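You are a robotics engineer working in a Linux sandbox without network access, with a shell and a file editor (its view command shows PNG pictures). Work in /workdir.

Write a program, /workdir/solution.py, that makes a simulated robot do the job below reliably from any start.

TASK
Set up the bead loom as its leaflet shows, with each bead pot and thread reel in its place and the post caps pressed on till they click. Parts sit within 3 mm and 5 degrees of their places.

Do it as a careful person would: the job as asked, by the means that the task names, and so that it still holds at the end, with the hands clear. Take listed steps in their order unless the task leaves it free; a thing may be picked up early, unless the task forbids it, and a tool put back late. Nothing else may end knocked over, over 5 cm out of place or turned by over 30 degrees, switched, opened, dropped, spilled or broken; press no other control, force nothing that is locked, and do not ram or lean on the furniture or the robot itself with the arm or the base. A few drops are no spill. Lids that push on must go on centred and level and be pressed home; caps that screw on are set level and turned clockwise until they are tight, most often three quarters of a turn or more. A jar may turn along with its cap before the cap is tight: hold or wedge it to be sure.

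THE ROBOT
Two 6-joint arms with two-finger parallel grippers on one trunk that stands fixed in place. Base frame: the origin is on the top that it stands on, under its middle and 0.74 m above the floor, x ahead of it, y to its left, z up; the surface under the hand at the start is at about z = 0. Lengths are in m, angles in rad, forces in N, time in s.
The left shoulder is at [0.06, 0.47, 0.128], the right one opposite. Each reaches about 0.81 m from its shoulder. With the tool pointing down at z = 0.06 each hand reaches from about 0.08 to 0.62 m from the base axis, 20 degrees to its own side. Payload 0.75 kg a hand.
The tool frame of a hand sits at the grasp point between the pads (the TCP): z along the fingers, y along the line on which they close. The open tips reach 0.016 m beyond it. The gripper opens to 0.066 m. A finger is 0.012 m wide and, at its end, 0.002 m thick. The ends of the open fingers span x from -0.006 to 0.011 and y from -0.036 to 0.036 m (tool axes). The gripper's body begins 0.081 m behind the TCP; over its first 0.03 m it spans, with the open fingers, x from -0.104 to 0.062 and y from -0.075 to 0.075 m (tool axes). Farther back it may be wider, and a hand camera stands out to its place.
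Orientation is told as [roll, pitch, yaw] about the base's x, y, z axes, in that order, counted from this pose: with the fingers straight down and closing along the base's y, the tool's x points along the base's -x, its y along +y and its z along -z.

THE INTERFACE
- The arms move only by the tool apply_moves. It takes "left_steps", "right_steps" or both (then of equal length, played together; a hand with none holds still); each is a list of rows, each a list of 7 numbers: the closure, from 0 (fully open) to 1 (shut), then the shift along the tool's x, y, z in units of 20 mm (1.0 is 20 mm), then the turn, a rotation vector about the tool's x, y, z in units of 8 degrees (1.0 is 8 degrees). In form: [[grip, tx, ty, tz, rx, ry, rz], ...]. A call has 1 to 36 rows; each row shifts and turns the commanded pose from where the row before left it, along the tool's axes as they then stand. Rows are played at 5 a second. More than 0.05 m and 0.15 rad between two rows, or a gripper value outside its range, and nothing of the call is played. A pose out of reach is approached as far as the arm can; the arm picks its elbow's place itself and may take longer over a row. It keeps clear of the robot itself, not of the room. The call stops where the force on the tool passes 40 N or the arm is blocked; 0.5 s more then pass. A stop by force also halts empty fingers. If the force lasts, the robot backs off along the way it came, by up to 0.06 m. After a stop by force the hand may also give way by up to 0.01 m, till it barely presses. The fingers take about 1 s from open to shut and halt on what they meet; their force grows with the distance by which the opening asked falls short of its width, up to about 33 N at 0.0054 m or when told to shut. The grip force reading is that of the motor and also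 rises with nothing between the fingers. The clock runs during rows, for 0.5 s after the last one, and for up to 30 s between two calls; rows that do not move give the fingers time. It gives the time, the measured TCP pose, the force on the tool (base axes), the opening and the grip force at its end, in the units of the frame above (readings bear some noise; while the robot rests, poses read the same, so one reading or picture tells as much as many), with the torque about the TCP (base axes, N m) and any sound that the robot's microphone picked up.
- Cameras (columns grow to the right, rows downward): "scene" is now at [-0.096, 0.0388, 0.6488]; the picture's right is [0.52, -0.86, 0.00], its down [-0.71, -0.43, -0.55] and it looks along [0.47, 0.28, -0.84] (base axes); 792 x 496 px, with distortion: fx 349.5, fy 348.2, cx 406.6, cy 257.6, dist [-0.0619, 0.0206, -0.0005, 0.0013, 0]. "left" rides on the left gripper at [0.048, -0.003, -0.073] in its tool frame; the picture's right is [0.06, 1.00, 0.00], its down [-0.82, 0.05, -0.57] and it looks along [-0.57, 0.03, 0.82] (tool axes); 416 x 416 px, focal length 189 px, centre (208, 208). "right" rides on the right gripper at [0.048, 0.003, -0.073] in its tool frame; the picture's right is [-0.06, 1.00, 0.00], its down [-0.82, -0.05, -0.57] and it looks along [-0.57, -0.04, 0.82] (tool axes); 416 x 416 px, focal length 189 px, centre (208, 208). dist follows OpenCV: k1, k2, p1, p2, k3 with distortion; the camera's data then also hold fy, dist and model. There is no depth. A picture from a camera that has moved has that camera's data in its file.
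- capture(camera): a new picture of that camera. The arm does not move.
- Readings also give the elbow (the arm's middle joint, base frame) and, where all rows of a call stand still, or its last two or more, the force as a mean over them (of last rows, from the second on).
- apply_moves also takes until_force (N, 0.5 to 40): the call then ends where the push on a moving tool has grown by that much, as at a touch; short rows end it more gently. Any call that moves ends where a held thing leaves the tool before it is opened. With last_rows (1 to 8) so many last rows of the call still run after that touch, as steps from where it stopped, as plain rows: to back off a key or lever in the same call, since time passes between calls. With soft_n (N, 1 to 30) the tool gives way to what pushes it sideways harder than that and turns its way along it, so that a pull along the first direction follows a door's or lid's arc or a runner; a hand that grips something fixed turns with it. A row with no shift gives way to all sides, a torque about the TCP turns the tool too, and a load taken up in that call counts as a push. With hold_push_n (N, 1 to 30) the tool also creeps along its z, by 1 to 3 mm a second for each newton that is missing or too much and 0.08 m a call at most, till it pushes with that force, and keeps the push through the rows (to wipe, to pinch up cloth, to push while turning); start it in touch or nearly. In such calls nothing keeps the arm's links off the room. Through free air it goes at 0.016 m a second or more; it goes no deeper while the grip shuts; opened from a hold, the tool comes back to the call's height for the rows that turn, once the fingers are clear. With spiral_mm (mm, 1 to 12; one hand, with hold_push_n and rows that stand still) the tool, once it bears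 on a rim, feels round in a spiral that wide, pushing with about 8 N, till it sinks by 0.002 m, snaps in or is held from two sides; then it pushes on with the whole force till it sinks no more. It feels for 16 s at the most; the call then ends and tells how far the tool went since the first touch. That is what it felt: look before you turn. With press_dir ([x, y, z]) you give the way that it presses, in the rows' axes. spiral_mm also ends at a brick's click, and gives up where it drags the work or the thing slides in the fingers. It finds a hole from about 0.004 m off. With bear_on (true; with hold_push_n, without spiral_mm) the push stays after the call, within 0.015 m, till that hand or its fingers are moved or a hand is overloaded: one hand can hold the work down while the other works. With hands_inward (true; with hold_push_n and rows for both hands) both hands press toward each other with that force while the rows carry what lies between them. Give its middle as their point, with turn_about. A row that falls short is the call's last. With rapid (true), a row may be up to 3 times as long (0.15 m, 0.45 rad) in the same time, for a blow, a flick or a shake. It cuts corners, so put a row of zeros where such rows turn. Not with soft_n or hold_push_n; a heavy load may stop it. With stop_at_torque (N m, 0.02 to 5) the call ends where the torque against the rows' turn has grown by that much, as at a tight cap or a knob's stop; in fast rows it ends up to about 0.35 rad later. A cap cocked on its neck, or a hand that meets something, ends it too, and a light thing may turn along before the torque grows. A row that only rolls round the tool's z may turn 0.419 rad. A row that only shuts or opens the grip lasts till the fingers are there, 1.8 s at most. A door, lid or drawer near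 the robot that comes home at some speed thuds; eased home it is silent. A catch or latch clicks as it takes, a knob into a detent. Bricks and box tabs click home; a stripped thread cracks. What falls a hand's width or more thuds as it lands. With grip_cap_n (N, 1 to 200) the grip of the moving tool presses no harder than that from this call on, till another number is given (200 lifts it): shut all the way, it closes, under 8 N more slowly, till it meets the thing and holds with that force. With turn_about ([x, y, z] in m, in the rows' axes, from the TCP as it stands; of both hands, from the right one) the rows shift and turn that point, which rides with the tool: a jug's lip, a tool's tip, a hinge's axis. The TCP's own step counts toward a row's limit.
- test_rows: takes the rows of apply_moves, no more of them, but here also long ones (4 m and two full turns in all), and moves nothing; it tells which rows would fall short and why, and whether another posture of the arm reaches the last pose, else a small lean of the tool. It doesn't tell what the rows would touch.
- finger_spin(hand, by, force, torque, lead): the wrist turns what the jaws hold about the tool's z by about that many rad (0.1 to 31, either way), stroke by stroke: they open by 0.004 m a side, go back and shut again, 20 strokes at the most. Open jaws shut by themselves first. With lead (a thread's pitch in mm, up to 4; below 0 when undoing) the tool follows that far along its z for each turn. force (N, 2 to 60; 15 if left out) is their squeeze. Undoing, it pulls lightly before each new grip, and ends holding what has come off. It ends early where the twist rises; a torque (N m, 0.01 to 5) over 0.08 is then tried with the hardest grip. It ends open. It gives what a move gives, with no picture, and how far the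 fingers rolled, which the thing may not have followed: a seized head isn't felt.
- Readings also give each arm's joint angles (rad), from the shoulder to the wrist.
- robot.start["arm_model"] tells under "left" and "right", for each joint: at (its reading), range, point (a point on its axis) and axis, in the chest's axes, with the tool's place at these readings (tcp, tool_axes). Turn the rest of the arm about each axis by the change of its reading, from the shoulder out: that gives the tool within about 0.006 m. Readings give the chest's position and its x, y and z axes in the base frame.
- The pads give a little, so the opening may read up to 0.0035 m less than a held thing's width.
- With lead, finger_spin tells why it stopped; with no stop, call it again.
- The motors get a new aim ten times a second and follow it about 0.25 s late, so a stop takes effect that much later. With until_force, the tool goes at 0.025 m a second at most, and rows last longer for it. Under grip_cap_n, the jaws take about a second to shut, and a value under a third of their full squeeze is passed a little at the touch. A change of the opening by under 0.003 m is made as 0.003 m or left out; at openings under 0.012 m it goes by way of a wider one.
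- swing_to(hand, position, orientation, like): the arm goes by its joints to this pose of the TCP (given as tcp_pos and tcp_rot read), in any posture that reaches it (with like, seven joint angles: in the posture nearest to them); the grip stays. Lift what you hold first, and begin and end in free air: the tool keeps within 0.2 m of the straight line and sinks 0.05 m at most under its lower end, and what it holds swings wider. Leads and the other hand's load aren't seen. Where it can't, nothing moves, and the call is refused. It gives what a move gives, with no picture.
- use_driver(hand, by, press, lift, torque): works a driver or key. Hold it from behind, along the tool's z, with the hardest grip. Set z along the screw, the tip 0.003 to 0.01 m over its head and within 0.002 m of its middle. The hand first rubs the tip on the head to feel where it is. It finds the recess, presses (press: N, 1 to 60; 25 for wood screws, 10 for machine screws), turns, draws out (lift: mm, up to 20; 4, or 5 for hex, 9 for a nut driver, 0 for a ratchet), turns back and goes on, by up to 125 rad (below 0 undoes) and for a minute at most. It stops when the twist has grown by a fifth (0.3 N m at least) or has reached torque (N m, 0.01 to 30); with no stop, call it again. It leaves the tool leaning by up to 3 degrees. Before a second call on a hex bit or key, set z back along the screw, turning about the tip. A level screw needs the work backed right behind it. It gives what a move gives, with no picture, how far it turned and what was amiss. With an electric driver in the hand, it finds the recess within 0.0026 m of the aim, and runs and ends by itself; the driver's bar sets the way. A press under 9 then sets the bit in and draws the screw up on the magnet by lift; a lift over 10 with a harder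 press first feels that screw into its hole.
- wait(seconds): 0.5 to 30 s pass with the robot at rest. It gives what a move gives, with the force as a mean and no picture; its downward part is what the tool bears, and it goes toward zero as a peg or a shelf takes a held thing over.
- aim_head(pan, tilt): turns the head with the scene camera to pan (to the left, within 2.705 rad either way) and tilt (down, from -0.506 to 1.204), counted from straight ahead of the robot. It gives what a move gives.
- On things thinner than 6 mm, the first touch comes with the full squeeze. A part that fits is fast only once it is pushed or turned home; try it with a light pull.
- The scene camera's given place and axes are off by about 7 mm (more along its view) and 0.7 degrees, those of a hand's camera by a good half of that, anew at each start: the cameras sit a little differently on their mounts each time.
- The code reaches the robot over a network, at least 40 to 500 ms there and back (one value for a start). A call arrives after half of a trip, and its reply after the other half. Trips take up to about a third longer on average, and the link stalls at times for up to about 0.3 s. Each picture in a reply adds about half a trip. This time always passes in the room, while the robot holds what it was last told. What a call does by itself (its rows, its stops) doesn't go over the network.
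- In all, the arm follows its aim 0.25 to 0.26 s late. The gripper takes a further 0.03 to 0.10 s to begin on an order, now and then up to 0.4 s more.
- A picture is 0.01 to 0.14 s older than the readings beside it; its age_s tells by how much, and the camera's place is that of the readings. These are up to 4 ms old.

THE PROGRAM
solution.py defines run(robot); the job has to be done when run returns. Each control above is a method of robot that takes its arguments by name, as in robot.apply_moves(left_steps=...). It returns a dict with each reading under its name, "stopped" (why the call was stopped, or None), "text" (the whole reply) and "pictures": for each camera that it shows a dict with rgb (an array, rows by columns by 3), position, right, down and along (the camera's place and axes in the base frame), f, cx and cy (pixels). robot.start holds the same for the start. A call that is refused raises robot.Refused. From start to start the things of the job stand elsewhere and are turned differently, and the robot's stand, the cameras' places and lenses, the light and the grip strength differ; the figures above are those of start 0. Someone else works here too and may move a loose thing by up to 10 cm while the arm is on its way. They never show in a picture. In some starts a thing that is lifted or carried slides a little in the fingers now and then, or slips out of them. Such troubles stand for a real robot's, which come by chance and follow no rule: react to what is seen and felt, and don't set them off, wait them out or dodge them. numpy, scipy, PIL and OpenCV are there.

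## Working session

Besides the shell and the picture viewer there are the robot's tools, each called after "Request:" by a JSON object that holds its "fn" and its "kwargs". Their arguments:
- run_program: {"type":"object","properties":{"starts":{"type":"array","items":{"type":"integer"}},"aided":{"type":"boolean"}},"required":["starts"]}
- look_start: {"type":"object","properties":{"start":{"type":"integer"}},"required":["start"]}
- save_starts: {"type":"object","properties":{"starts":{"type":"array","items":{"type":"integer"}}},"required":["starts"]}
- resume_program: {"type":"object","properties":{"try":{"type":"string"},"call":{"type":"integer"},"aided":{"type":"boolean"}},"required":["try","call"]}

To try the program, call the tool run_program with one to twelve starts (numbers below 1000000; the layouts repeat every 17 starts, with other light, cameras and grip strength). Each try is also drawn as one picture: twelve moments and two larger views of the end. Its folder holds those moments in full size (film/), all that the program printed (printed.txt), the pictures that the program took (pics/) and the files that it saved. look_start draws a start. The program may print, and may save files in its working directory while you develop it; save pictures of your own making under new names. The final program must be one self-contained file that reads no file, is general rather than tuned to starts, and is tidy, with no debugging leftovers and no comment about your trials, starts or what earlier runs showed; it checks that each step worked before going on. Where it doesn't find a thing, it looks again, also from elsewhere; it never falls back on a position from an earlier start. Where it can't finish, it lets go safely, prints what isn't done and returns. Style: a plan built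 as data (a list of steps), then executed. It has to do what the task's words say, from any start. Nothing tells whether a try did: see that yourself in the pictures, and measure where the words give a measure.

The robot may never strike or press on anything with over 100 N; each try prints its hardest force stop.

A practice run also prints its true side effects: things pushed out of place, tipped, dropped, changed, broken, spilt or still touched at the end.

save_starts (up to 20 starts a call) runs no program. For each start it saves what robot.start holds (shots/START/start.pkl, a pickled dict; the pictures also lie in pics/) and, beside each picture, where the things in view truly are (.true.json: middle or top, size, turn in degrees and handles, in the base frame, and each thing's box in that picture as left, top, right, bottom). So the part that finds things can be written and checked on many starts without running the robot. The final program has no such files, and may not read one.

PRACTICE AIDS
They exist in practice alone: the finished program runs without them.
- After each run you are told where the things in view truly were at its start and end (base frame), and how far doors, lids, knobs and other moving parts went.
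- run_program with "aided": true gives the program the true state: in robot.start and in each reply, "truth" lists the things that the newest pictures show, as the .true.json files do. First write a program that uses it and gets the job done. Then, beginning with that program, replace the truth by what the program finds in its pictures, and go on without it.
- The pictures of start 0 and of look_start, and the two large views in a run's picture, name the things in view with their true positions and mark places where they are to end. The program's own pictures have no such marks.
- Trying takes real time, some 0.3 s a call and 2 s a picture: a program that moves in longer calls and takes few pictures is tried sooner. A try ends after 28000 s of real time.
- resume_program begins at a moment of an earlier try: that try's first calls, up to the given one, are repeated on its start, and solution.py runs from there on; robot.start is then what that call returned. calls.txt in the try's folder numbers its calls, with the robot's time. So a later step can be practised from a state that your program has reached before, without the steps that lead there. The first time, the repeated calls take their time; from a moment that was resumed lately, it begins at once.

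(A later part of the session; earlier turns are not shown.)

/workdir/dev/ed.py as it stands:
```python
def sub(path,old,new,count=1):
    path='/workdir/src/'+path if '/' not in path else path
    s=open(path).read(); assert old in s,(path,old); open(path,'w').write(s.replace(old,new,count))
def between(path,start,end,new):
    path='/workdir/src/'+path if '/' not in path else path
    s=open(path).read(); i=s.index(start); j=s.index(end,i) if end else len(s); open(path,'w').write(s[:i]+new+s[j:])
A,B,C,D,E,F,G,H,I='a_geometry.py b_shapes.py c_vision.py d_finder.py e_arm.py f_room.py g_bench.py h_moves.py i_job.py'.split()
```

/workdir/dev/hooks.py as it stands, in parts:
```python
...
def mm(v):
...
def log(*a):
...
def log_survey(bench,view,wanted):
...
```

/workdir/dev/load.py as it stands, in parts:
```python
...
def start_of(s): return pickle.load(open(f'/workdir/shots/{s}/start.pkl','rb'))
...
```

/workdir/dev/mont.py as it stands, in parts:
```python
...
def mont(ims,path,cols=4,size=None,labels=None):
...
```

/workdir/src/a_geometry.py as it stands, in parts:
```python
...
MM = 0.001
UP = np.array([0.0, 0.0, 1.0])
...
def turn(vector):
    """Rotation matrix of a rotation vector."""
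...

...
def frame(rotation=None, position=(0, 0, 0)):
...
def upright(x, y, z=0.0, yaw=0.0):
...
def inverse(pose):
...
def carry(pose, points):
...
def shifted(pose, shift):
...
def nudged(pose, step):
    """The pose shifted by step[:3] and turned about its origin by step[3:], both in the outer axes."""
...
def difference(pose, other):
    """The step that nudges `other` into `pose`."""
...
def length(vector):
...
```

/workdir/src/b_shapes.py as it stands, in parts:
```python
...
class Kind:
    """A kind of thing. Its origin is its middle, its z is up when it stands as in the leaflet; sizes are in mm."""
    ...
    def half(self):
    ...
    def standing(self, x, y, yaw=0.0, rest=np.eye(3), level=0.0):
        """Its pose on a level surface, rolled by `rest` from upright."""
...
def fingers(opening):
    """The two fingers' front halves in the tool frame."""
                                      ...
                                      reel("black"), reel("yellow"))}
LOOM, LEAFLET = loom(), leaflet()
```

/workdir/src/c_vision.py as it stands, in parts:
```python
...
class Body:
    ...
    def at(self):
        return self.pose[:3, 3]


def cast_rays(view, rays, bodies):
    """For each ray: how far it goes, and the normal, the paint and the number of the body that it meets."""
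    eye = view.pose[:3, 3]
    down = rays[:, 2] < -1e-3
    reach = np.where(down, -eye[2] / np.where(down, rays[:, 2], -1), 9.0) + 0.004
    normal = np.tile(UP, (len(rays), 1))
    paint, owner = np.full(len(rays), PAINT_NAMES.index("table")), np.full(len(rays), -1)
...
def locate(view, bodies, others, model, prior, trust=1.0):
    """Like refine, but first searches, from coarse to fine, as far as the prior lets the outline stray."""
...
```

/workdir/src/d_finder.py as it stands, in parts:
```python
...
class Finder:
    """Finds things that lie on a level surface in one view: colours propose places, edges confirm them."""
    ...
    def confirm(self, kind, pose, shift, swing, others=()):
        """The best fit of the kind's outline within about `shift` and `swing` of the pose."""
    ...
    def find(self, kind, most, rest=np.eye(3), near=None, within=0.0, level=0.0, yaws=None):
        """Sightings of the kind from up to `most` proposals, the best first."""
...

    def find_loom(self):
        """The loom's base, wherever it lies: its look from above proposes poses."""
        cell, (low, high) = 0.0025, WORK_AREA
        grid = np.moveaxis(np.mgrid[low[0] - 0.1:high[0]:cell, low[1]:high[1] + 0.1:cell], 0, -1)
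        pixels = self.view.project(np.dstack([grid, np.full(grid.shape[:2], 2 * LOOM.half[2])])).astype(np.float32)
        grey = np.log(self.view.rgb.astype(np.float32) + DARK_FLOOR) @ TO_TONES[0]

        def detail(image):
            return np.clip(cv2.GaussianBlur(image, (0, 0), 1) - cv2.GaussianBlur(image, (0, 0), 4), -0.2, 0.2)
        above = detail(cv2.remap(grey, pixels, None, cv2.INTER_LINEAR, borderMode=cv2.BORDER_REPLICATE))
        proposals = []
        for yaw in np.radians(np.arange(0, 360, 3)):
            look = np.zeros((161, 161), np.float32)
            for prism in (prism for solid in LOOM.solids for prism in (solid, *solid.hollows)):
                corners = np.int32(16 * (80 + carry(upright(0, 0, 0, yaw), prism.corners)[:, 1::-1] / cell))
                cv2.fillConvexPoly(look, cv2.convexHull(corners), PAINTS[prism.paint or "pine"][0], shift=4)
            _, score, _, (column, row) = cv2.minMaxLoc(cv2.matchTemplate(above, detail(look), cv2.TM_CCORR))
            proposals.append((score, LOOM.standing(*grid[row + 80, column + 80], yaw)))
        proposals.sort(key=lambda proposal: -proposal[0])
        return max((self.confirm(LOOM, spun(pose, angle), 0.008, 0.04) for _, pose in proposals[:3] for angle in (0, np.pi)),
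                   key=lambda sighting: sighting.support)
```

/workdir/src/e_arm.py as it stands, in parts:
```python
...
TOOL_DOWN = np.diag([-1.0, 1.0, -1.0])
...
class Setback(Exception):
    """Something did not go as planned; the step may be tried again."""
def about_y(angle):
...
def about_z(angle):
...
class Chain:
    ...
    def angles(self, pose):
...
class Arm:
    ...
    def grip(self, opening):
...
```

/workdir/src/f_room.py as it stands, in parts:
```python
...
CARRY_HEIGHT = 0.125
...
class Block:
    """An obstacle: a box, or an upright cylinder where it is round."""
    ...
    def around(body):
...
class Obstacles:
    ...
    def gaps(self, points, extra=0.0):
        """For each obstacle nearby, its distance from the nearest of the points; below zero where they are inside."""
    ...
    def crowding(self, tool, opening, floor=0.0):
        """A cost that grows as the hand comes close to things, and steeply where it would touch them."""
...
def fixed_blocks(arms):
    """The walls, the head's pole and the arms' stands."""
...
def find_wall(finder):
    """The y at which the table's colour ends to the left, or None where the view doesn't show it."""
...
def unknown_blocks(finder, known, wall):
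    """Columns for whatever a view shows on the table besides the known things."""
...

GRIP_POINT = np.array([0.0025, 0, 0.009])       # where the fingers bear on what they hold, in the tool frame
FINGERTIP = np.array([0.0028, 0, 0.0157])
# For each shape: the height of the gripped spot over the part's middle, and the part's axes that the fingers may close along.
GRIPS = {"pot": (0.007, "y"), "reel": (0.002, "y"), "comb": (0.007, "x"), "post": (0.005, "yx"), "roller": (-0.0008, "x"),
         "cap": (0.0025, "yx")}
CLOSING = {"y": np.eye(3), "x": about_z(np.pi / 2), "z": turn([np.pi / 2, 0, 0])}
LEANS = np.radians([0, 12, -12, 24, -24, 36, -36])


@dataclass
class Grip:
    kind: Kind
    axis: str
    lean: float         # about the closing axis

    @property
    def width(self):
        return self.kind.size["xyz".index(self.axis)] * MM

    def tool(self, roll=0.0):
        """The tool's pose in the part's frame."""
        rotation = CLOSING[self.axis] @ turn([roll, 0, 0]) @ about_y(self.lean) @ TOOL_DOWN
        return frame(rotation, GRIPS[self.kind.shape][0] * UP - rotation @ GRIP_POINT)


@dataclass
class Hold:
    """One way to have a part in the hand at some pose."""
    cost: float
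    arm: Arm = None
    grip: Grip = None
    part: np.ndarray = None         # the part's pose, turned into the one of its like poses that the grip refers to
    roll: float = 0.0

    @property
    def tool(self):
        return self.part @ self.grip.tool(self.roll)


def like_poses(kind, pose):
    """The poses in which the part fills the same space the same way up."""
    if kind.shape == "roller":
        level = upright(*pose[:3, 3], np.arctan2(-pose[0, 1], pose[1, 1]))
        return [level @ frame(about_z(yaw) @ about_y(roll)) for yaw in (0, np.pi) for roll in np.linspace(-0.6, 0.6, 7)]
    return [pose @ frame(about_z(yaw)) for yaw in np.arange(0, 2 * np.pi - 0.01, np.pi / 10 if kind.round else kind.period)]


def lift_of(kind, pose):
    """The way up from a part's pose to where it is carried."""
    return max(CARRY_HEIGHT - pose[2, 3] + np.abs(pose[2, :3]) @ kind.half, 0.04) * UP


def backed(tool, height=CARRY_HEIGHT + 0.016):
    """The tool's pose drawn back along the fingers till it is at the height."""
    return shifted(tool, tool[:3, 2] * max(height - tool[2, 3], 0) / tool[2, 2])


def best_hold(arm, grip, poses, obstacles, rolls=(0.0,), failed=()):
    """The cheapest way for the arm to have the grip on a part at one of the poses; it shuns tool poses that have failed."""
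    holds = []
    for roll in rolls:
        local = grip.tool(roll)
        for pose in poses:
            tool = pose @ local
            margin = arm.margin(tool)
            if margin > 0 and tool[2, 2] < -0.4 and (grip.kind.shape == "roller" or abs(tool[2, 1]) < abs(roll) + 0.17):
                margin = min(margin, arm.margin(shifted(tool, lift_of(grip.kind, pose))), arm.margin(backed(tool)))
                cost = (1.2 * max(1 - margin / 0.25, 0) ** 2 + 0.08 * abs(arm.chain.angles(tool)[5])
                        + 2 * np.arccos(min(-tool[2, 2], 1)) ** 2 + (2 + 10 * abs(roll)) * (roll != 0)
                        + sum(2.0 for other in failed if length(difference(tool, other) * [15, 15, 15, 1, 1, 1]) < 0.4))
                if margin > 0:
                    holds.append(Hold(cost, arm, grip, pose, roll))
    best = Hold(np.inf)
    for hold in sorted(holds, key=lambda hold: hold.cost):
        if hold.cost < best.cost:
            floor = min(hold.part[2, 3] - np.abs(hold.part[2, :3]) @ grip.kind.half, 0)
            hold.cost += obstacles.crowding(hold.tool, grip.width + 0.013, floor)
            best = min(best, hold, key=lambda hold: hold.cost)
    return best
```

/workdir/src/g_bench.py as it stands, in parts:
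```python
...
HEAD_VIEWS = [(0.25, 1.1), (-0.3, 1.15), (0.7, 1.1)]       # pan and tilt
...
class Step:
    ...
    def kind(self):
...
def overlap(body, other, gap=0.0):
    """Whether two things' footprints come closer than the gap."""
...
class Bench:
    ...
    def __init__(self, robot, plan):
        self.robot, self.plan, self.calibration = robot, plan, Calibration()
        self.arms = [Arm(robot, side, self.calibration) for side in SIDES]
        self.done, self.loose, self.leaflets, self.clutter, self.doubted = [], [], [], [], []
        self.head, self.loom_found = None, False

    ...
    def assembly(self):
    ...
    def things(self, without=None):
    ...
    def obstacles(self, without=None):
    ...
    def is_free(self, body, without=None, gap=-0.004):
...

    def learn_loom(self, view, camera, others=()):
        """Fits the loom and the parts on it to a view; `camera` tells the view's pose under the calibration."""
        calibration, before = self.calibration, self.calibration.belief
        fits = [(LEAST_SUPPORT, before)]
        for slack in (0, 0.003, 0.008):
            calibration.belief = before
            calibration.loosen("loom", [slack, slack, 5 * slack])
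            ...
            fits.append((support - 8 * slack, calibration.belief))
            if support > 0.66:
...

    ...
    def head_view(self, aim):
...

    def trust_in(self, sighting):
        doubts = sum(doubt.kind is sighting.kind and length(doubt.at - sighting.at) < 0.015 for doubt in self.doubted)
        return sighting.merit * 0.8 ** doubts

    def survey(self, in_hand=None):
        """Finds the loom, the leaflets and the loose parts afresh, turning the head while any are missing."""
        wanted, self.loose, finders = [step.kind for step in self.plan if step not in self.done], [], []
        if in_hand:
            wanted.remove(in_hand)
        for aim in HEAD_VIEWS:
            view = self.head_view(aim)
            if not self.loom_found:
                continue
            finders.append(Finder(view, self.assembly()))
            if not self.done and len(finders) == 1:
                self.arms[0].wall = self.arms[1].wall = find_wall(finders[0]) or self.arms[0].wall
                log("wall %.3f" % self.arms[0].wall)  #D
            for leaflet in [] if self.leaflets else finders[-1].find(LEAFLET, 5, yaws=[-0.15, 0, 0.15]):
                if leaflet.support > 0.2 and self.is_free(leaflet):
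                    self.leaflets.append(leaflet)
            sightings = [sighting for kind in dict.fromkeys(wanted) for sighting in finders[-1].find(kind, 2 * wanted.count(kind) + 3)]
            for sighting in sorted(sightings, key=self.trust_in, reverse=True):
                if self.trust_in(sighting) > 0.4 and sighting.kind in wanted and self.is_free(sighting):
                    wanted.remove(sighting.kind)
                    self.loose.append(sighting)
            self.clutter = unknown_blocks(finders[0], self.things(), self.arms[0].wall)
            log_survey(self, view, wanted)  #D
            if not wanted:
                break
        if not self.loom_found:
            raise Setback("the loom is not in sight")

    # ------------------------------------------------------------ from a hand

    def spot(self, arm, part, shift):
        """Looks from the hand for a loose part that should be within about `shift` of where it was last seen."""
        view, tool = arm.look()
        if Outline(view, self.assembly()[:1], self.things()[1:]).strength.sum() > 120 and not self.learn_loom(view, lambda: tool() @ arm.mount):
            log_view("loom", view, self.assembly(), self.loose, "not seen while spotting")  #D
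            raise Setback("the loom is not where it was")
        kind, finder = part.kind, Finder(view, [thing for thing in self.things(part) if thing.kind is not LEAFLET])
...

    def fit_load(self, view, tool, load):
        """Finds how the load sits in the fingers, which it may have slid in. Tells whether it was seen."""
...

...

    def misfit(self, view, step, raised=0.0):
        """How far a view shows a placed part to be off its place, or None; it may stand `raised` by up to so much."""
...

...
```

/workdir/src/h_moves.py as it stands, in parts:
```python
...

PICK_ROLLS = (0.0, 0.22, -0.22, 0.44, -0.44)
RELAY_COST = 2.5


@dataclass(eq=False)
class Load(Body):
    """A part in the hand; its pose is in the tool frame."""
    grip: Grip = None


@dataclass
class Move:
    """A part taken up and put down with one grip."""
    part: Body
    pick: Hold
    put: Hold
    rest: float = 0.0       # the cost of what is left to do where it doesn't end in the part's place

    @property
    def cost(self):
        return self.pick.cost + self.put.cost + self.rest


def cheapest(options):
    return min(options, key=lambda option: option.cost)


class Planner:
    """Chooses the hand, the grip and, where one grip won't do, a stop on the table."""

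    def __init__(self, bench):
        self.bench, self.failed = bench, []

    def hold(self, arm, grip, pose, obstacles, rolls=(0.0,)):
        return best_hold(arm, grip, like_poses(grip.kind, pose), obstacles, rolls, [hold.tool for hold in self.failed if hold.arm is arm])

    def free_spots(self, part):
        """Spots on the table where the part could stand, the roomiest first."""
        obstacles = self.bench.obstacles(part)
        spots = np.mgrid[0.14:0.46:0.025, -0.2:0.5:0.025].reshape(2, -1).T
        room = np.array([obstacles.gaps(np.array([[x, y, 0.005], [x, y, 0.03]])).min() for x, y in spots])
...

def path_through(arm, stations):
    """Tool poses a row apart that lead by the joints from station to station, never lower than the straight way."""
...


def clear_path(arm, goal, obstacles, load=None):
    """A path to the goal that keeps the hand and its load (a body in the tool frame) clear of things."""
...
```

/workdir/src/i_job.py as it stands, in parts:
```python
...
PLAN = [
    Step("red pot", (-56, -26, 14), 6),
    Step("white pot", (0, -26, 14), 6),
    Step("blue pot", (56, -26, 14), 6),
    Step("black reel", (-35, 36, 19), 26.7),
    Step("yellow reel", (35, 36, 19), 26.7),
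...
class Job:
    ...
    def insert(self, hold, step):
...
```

```bash
cd /workdir && cat > tmp/e2.py <<'E'
import sys; sys.path.insert(0,'dev')
from ed import *
sub(D,'''    def find_loom(self):''','''    def find_leaflets(self):
        """Sightings of leaflets, the best first; they may reach far out of the picture."""
        found = [self.confirm(LEAFLET, rough.pose @ upright(0, along), 0.06, 0.05)
                 for rough in self.find(LEAFLET, 5, yaws=[-0.15, 0, 0.15]) for along in np.linspace(-0.2, 0.2, 5)]
        return sorted((leaflet for leaflet in found if leaflet.support > 0.24), key=lambda leaflet: -leaflet.support)

    def find_loom(self):''')
sub(C,'''    kind: Kind
    pose: np.ndarray

    @property
    def solids''','''    kind: Kind
    pose: np.ndarray
    askew: bool = False     # it doesn't sit as it should, and its pose is only roughly known

    @property
    def solids''')
sub(C,'''        return self.pose[:3, 3]


def cast_rays''','''        return self.pose[:3, 3]

    @property
    def rise(self):
        """How far it reaches above and below its middle."""
        return np.abs(self.pose[2, :3]) @ self.kind.half


def cast_rays''')
between(F,"GRIP_POINT = np.array","@dataclass\nclass Hold:",'''GRIP_POINT = np.array([0.0025, 0, 0.009])       # where the fingers bear on what they hold, in the tool frame
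FINGERTIP = np.array([0.0028, 0, 0.0157])
# For each shape: the height of the gripped spot over the part's middle, the part's axes that the fingers may close along,
# and how far along the part's y they may take it.
GRIPS = {"pot": (0.007, "y", [0]), "reel": (0.002, "y", [0]), "comb": (0.007, "x", [0, -0.032, 0.032]),
         "post": (0.005, "yx", [0]), "roller": (-0.0008, "x", [0]), "cap": (0.0025, "yx", [0])}
CLOSING = {"y": np.eye(3), "x": about_z(np.pi / 2)}
LEANS = np.radians([0, 12, -12, 24, -24, 36, -36])


@dataclass
class Grip:
    kind: Kind
    axis: str
    lean: float         # about the closing axis
    along: float = 0.0

    @staticmethod
    def all_for(kind):
        _, axes, offsets = GRIPS[kind.shape]
        return [Grip(kind, *choice) for choice in itertools.product(axes, LEANS, offsets)]

    @property
    def width(self):
        return self.kind.size["xyz".index(self.axis)] * MM

    @property
    def depth(self):
        """How far the part reaches in between the fingers."""
        return self.kind.half[2] - GRIPS[self.kind.shape][0] + (FINGERTIP - GRIP_POINT)[2]

    def span(self, roll=0.0):
        """The opening that the part takes up when the hand is rolled towards one finger."""
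        return self.width * np.cos(roll) + self.depth * np.sin(abs(roll))

    def tool(self, roll=0.0):
        """The tool's pose in the part's frame."""
        rotation, pivot = about_y(self.lean) @ TOOL_DOWN, self.kind.half[2] - self.depth / 2
        straight = frame(rotation, (GRIPS[self.kind.shape][0] - pivot) * UP - rotation @ GRIP_POINT)
        return frame(CLOSING[self.axis] @ turn([roll, 0, 0]), (0, self.along, pivot)) @ straight


@dataclass
class Load(Grip):
    """The grip on a part that is in the hand, with the part's pose in the tool frame as it was last seen."""
    pose: np.ndarray = None
    askew: bool = False

    def tool(self, roll=0.0):
        return inverse(self.pose)

    def body(self, tool):
        return Body(self.kind, tool @ self.pose)


class Poke(Grip):
    """The shut fingers with their lowest point on the middle of the part's top."""
    width = 0.0

    def tool(self, roll=0.0):
        rotation = about_y(self.lean) @ TOOL_DOWN
        lowest = FINGERTIP - [0.0045 * np.sign(self.lean), 0, 0]
        return frame(rotation, self.kind.half[2] * UP - rotation @ lowest)


''')
between(F,"def like_poses","def backed",'''def like_poses(kind, pose):
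    """The poses in which the part fills the same space the same way up."""
    if kind.shape == "roller":
        level = upright(*pose[:3, 3], np.arctan2(-pose[0, 1], pose[1, 1]))
        return [level @ frame(about_z(yaw) @ about_y(roll)) for yaw in (0, np.pi) for roll in np.linspace(-0.6, 0.6, 7)]
    return turns_of(pose, np.pi / 10 if kind.round else kind.period)


def turns_of(pose, step):
    return [pose @ frame(about_z(yaw)) for yaw in np.arange(0, 2 * np.pi - 0.01, step)]


def lift_of(body):
    """The way up from where a part is to where it is carried."""
    return max(CARRY_HEIGHT - body.at[2] + body.rise, 0.04) * UP


''')
between(F,"def best_hold",None,'''def best_hold(arm, grip, poses, obstacles, rolls=(0.0,), failed=()):
    """The cheapest way for the arm to have the grip on a part at one of the poses; it shuns tool poses that have failed."""
    holds = []
    for roll in rolls:
        local = grip.tool(roll)
        for pose in poses:
            tool = pose @ local
            margin = arm.margin(tool)
            if margin > 0 and tool[2, 2] < -0.4:
                margin = min(margin, arm.margin(shifted(tool, lift_of(Body(grip.kind, pose)))), arm.margin(backed(tool)))
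                cost = (1.2 * max(1 - margin / 0.25, 0) ** 2 + np.abs(arm.chain.angles(tool)) @ [0, 0, 0, 0.6, 0, 0.08]
                        + 2 * np.arccos(min(-tool[2, 2], 1)) ** 2 + (2 + 10 * abs(roll)) * (roll != 0) + 50 * abs(grip.along)
                        + sum(2.0 for other in failed if length(difference(tool, other) * [15, 15, 15, 1, 1, 1]) < 0.4))
                if margin > 0:
                    holds.append(Hold(cost, arm, grip, pose, roll))
    best = Hold(np.inf)
    for hold in sorted(holds, key=lambda hold: hold.cost):
        if hold.cost < best.cost:
            floor = min(hold.part[2, 3] - Body(grip.kind, hold.part).rise, 0)
            hold.cost += obstacles.crowding(hold.tool, grip.span(hold.roll) + 0.013, floor)
            best = min(best, hold, key=lambda hold: hold.cost)
    return best
''')
# bench
between(G,"    def trust_in(self, sighting):","    # ------------------------------------------------------------ from a hand",'''    def trust_in(self, sighting):
        doubts = sum(doubt.kind is sighting.kind and length(doubt.at - sighting.at) < 0.015 for doubt in self.doubted)
        return sighting.merit * 0.8 ** doubts

    def missing(self):
        """The kinds of the parts whose places are not known, one entry for each part."""
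        wanted = [step.kind for step in self.plan if step not in self.done]
        for part in self.loose + [self.load] * bool(self.load):
            wanted.remove(part.kind)
        return wanted

    def admit(self, part):
        if part.kind in self.missing() and (part.askew or self.is_free(part)):
            self.loose.append(part)

    def gather(self, finder):
        """Takes the likeliest sightings of the missing parts for these parts."""
        wanted = self.missing()
        sightings = [sighting for kind in dict.fromkeys(wanted) for sighting in finder.find(kind, 2 * wanted.count(kind) + 3)]
        for sighting in sorted(sightings, key=self.trust_in, reverse=True):
            if self.trust_in(sighting) > 0.4:
                self.admit(sighting)

    def survey(self):
        """Finds the loom, the leaflets and the loose parts afresh, turning the head while any are missing."""
        earlier, first = self.loose, None
        self.loose = [part for part in earlier if part.askew]
        for aim in HEAD_VIEWS:
            view = self.head_view(aim)
            if self.loom_found:
                finder = Finder(view, self.assembly())
                first = first or finder
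                if not self.done and finder is first:
                    self.arms[0].wall = self.arms[1].wall = find_wall(finder) or self.arms[0].wall
                    log("wall %.3f" % self.arms[0].wall)  #D
                for leaflet in [] if self.leaflets else finder.find_leaflets():
                    self.leaflets += [leaflet] * self.is_free(leaflet)
                self.gather(finder)
                log_survey(self, view, self.missing())  #D
                if not self.missing():
                    break
        for part in earlier:
            if part not in self.doubted + self.loose:
                self.admit(part)
        if not self.loom_found:
            raise Setback("the loom is not in sight")
        self.clutter = unknown_blocks(first, self.things(), self.arms[0].wall)

''')
sub(G,"self.head, self.loom_found = None, False","self.head, self.loom_found, self.load = None, False, None")
between(G,"    def fit_load(","    def misfit(",'''    def fit_load(self, view, tool):
        """Finds how the load sits in the fingers, which it may have slid in."""
        load, camera, pivot, others = self.load, view.pose, frame(None, GRIP_POINT), self.things()

        def fit_from(start, spread):
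            def in_hand(values):
                return pivot @ nudged(np.eye(4), start + values) @ inverse(pivot) @ load.pose
            fit = locate(view, [load.body(tool)], others, lambda values: (camera, [tool @ in_hand(values)]), spread, 0.15)
            slide = length((start + fit.values) * [100, 0, 100, 0, 8, 0])
            return fit.support[0] - 0.06 * np.sqrt(slide), in_hand(fit.values)
        fits = [fit_from(np.zeros(6), [0.001, 0.0004, 0.0012, 0.006, 0.012, 0.006])]
        twists = np.arange(-3, 4) * 0.12 if load.askew else (-0.12, 0, 0.12)
        for drop, twist in itertools.product((-0.004, 0.001, 0.006), twists) if fits[0][0] < 0.8 else ():
            fits.append(fit_from(np.array([0, 0, drop, 0, twist, 0]), [0.002, 0.0004, 0.002, 0.01, 0.04, 0.01]))
        score, best = max(fits, key=lambda fit: fit[0])
        log("held first %.2f best %.2f change %s" % (fits[0][0], score, mm(difference(best, load.pose))))  #D
        if score > 0.3:
            load.pose = best

''')
E
python3 tmp/e2.py; grep -n "lift_of\|load" src/h_moves.py
```

```text
63:    def move(self, step, arm=None, load=None):
64:        """The move that brings the load, or one of the loose parts, to the step's place or nearer to it, with the least risk."""
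67:        for part in [load] if load else [part for part in bench.loose if part.kind is kind]:
69:            picks = [Hold(0, arm, load.grip)] if load else [self.hold(*way, part.pose, obstacles, PICK_ROLLS) for way in ways]
71:            direct = [Move(part, pick, self.hold(arm, load.grip, bench.goal(step), obstacles) if load else put) for pick, put in zip(picks, puts)]
98:def clear_path(arm, goal, obstacles, load=None):
99:    """A path to the goal that keeps the hand and its load (a body in the tool frame) clear of things."""
102:    if load:
103:        points = np.vstack([points, *(carry(load.pose, solid.corners) for solid in load.solids)])
```

```bash
cd /workdir && cat > tmp/e3.py <<'E'
import sys; sys.path.insert(0,'dev')
from ed import *
between(H,"PICK_ROLLS =","def path_through",'''PICK_ROLLS = (0.0, 0.22, -0.22, 0.44, -0.44)
RELAY_COST = 2.5
TOO_TIGHT = 10.0        # the cost from which a hold would touch something


@dataclass
class Move:
    """A part taken up and put down with one grip."""
    part: Body
    pick: Hold
    put: Hold
    rest: float = 0.0       # the cost of what is left to do where it doesn't end in the part's place

    @property
    def cost(self):
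        return self.pick.cost + self.put.cost + self.rest


def cheapest(options):
    return min(options, key=lambda option: option.cost)


def pulled(loom, handle, pull):
    """The loom's x, y and yaw after it has been slid along by one point."""
    lever, gyration = handle[:2] - loom[:2], 0.012
    shift = (gyration * pull[:2] + lever * (lever @ pull[:2])) / (gyration + lever @ lever)
    return loom + np.r_[shift, (lever[0] * shift[1] - lever[1] * shift[0]) / gyration]


class Planner:
    """Chooses the hand, the grip and, where one grip won't do, a stop on the table."""

    def __init__(self, bench):
        self.bench, self.failed = bench, []

    def hold(self, arm, grip, poses, obstacles, rolls=(0.0,)):
        return best_hold(arm, grip, poses, obstacles, rolls, [hold.tool for hold in self.failed if hold.arm is arm])

    def holds(self, kind, pose, obstacles, rolls=(0.0,)):
        """The best hold for each arm and grip."""
        poses = like_poses(kind, pose)
        return [self.hold(arm, grip, poses, obstacles, rolls) for arm in self.bench.arms for grip in Grip.all_for(kind)]

    def free_spots(self, part):
        """Spots on the table where the part could stand, the roomiest first."""
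        obstacles = self.bench.obstacles(part)
        spots = np.mgrid[0.14:0.46:0.025, -0.2:0.5:0.025].reshape(2, -1).T
        room = np.array([obstacles.gaps(np.array([[x, y, 0.005], [x, y, 0.03]])).min() for x, y in spots])
        return [spots[number] for number in np.argsort(-room) if room[number] > part.kind.half[:2].min() + 0.016]

    def relay(self, best, part, picks, puts):
        """A move cheaper than `best`, if there is one, that stands the part where another grip or the other hand takes it on."""
        kind, obstacles = part.kind, self.bench.obstacles(part)
        picks, puts = (sorted((hold for hold in holds if hold.arm), key=lambda hold: hold.cost)[:4] for holds in (picks, puts))
        if not picks or not puts:
            return best
        for (x, y), yaw in itertools.product(self.free_spots(part), [0] if kind.round else np.arange(6) * np.pi / 6):
            if best.cost < RELAY_COST + picks[0].cost + puts[0].cost + 1:
                break
            pose = kind.standing(x, y, yaw)
            if self.bench.is_free(Body(kind, pose), part, 0.016):
                poses = like_poses(kind, pose)
                rest = RELAY_COST + min(put.cost + self.hold(put.arm, put.grip, poses, obstacles).cost for put in puts)
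                best = cheapest([best, *(Move(part, pick, self.hold(pick.arm, pick.grip, poses, obstacles), rest)
                                         for pick in picks if rest + pick.cost < best.cost)])
        return best

    def first_move(self, step, parts):
        """The move that brings one of the loose parts to the step's place, or nearer to it, with the least risk."""
        options = []
        for part in [part for part in parts if part.askew] or parts:
            obstacles = self.bench.obstacles(part)
            picks = self.holds(part.kind, part.pose, obstacles, PICK_ROLLS)
            puts = self.holds(part.kind, self.bench.goal(step), obstacles)
            direct = cheapest(Move(part, pick, Hold(np.inf) if part.askew else put) for pick, put in zip(picks, puts))
            options.append((direct, picks, puts))
        best = cheapest(move for move, _, _ in options)
        for move, picks, puts in options:
            best = self.relay(best, move.part, picks, puts)
        return best

    def next_move(self, step, arm):
        """The same for the part that is in the hand."""
        load, goal, obstacles = self.bench.load, self.bench.goal(step), self.bench.obstacles()
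        put = Hold(np.inf) if load.askew else self.hold(arm, load, like_poses(load.kind, goal), obstacles)
        direct = Move(load.body(arm.pose), Hold(0, arm, load), put)
        return self.relay(direct, direct.part, [direct.pick], self.holds(load.kind, goal, obstacles))

    def poke(self, step):
        """The hold that presses most nearly straight on a placed part."""
        poses, obstacles = turns_of(self.bench.goal(step), np.pi / 10), self.bench.obstacles()
        return cheapest(self.hold(arm, Poke(step.kind, "y", lean), poses, obstacles) for arm in self.bench.arms for lean in LEANS)

    def access(self, step):
        """The cost of the best hold at the step's place."""
        return cheapest(self.holds(step.kind, self.bench.goal(step), self.bench.obstacles())).cost

    def drag(self, step):
        """A hold on a corner of the loom and the least pull by it that lets the hands get at the places that are left."""
        bench, obstacles = self.bench, self.bench.obstacles()
        loom = bench.calibration["loom"]
        start, handles = loom.copy(), []
        for post in (post for post in bench.plan if post.part == "post"):
            kind = post.kind if post in bench.done else PEG
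            handles.append(cheapest(self.holds(kind, shifted(bench.goal(post), (kind.half - post.kind.half)[2] * UP), obstacles)))
        try:
            for reach in (0.025, 0.043, 0.08):
                options = []
                for hold, angle in itertools.product([hold for hold in handles if hold.cost < TOO_TIGHT], np.arange(12) * np.pi / 6):
                    pull = reach * about_z(angle)[:, 0]
                    loom[:] = pulled(start, hold.part[:3, 3], pull)
                    if hold.arm.margin(shifted(hold.tool, pull)) > 0 and bench.has_room_for_loom():
                        nudges = sum(overlap(bench.assembly()[0], part) for part in bench.loose)
                        options.append((self.access(step) + hold.cost / 2 + nudges, hold, pull))
                for _, hold, pull in sorted(options, key=lambda option: option[0])[:4]:
                    loom[:] = pulled(start, hold.part[:3, 3], 0.8 * pull)
                    if all(self.access(other) < TOO_TIGHT for other in [step, *bench.plan] if other not in bench.done):
                        return hold, pull
        finally:
            loom[:] = start
        return None


''')
sub(H,'''def clear_path(arm, goal, obstacles, load=None):
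    """A path to the goal that keeps the hand and its load (a body in the tool frame) clear of things."""''','''def clear_path(arm, goal, obstacles, load=None):
    """A path to the goal that keeps the hand and its load clear of things."""''')
sub(H,"for solid in load.solids)])","for solid in load.kind.solids)])")
sub(B,"LOOM, LEAFLET = loom(), leaflet()",'LOOM, LEAFLET, PEG = loom(), leaflet(), Kind("peg", (11, 11, 12.2), [])')
sub(F,'"cap": (0.0025, "yx", [0])}','"cap": (0.0025, "yx", [0]), "peg": (0.0035, "yx", [0])}')
sub(G,'''    def learn_loom(''','''    def has_room_for_loom(self):
        """Whether the loom, where it is taken to be, is clear of everything but the loose parts."""
        loom = self.assembly()[0]
        board = carry(loom.pose, np.mgrid[-1:1:21j, -1:1:9j, 0:1].reshape(3, -1).T * LOOM.half)
        blocks = fixed_blocks(self.arms) + self.clutter + [block for leaflet in self.leaflets for block in Block.around(leaflet)]
        return Obstacles(blocks).gaps(board).min() > -0.005

    def learn_loom(''')
E
python3 tmp/e3.py; cat > dev/t11.py <<'E'
exec(open('/workdir/dev/load.py').read())
class Fake:
    def __init__(s,n): s.start=start_of(n)
    def aim_head(s,**k): pass
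    def capture(s,camera): return s.start
def bench_of(n):
    job=Job(Fake(n),PLAN); job.bench.survey(); return job
if __name__=='__main__':
  for n in map(int,sys.argv[1:]):
    t=time.process_time(); job=bench_of(n); b=job.bench; P=job.planner; out=['missing %s'%[k.name for k in b.missing()]]
    for step in PLAN:
        for k in range(4):
            a=P.access(step)
            if a>TOO_TIGHT:
                d=P.drag(step); out.append('%s%s access %.0f DRAG %s'%(step.kind.shape,step.place[:2],a,d and ('%.1f'%d[0].cost,mm(d[0].part[:3,3]),mm(d[1]))))
                if d: b.calibration['loom'][:]=pulled(b.calibration['loom'].copy(),d[0].part[:3,3],d[1])
            parts=[p for p in b.loose if p.kind is step.kind]
            if not parts: break
            m=P.first_move(step,parts)
            if not np.isfinite(m.cost): out.append('%s%s NO WAY from %s'%(step.kind.shape,step.place[:2],mm(m.part.at))); break
            if m.pick.cost>5 or m.put.cost>5 or m.pick.roll: out.append('%s(%d,%d)%s %s l%.0f r%.2f a%.0f %.0f/%.0f/%.0f'%(step.kind.shape,*(m.part.at[:2]*1000),' RELAY' if m.rest else '',m.pick.arm.side[0],np.degrees(m.pick.grip.lean),m.pick.roll,m.pick.grip.along*1000,m.pick.cost,m.put.cost,m.rest))
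            elif m.rest: out.append('R')
            if m.rest: m.part.pose=m.put.part
            else: b.loose.remove(m.part); break
        b.done.append(step)
        if step.clicks:
            h=P.poke(step); out.append('p%.0f'%np.degrees(h.grip.lean) if h.arm else 'NOPOKE')
    print(n,'wall %.3f cpu %.0f'%(b.arms[0].wall,time.process_time()-t),'; '.join(out),flush=True)
E
(python3 dev/t11.py 0 1 2 3 4 5 6 7 8 > tmp/p1.txt 2>&1 &  python3 dev/t11.py 9 10 11 12 13 14 15 16 > tmp/p2.txt 2>&1; wait); cat tmp/p1.txt tmp/p2.txt
```

```text
0 wall 0.650 cpu 12 missing []; comb(-102, 0) access inf DRAG ('1.9', '[313.8 290.0 25.1]', '[69.3 40.0 0.0]'); roller(-145, 0) access 13 DRAG ('0.6', '[382.6 329.9 51.0]', '[25.0 0.0 0.0]'); p12; p24; p0; R; p0
1 wall 0.634 cpu 41 missing []; R; comb(50,298) l l12 r-0.44 a32 9/2/0; R; R; p0; R; p0; p0; p-12
2 wall 0.608 cpu 43 missing []; comb(102, 0) NO WAY from [36.1 316.5 30.0]; R; R; p12; R; p0; p0; p0
3 wall 0.706 cpu 10 missing []; comb(102,303) l l0 r-0.22 a0 5/0/0; p0; p0; p12; p0
4 wall 0.606 cpu 47 missing []; comb(43,269) l l12 r-0.44 a0 8/0/0; R; p12; R; p0; p12; R; p0
5 wall 0.592 cpu 46 missing ['blue pot']; comb(179,408) l l0 r-0.44 a0 25/1/0; R; R; p12; R; p0; p0; cap(147,-256) r l0 r0.00 a0 17/1/0; p0
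6 wall 0.600 cpu 13 missing []; R; post(145, 46) access 13 DRAG ('0.7', '[205.1 215.2 51.0]', '[21.7 12.5 0.0]'); p0; p24; p0; p12
7 wall 0.604 cpu 71 missing ['white pot', 'blue pot', 'cap']; R; R; R; roller(145, 0) NO WAY from [80.9 139.2 11.5]; R; p0; R; p0; p12; p0
8 wall 0.644 cpu 52 missing []; R; post(90,321) RELAY l l36 r-0.22 a0 9/1/3; roller(363,-11) r l12 r0.22 a0 5/1/0; R; p0; R; p0; p12; p0
9 wall 0.640 cpu 35 missing []; R; post(177,427) RELAY l l24 r0.00 a0 14/1/3; p0; R; p0; p12; R; p0
10 wall 0.626 cpu 10 missing []; post(92,300) l l-12 r0.44 a0 8/0/0; p0; p0; p12; cap(447,-13) l l-24 r0.00 a0 39/2/0; p0
11 wall 0.594 cpu 42 missing []; R; R; R; p0; R; p0; p0; cap(125,186) l l12 r0.00 a0 49/2/0; p0
12 wall 0.650 cpu 27 missing []; R; p0; R; p0; p12; p0
13 wall 0.642 cpu 26 missing []; R; R; post(19,271) l l-24 r-0.44 a0 8/1/0; R; p0; R; p0; p12; p0
14 wall 0.658 cpu 24 missing ['black reel']; pot(65,102) l l-36 r-0.44 a0 9/2/0; R; R; p0; R; p0; p0; p-12
15 wall 0.654 cpu 50 missing []; R; R; post(77,320) RELAY l l-36 r-0.22 a0 6/1/3; R; p0; R; p0; p12; p-12
16 wall 0.652 cpu 41 missing ['red pot', 'cap']; post(91,311) l l-12 r-0.22 a0 6/0/0; cap(78,-97) RELAY r l-36 r0.00 a0 14/1/5; p0; cap(328,-222) RELAY r l24 r0.00 a0 26/4/7; p0; cap(143,-236) r l0 r0.00 a0 95/1/0; p12; p0
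```

```bash
cd /workdir && cat > tmp/m.py <<'E'
exec(open('/workdir/dev/load.py').read())
ns=list(map(int,sys.argv[1:]))
ims=[start_of(n)['pictures']['scene']['rgb'][90:460,130:680] for n in ns]
mont(ims,'/workdir/tmp/a.png',3,660,[str(n) for n in ns])
E
python3 tmp/m.py 2 7 5 10 11 9 6 1 16
```

```text
(no output)
```

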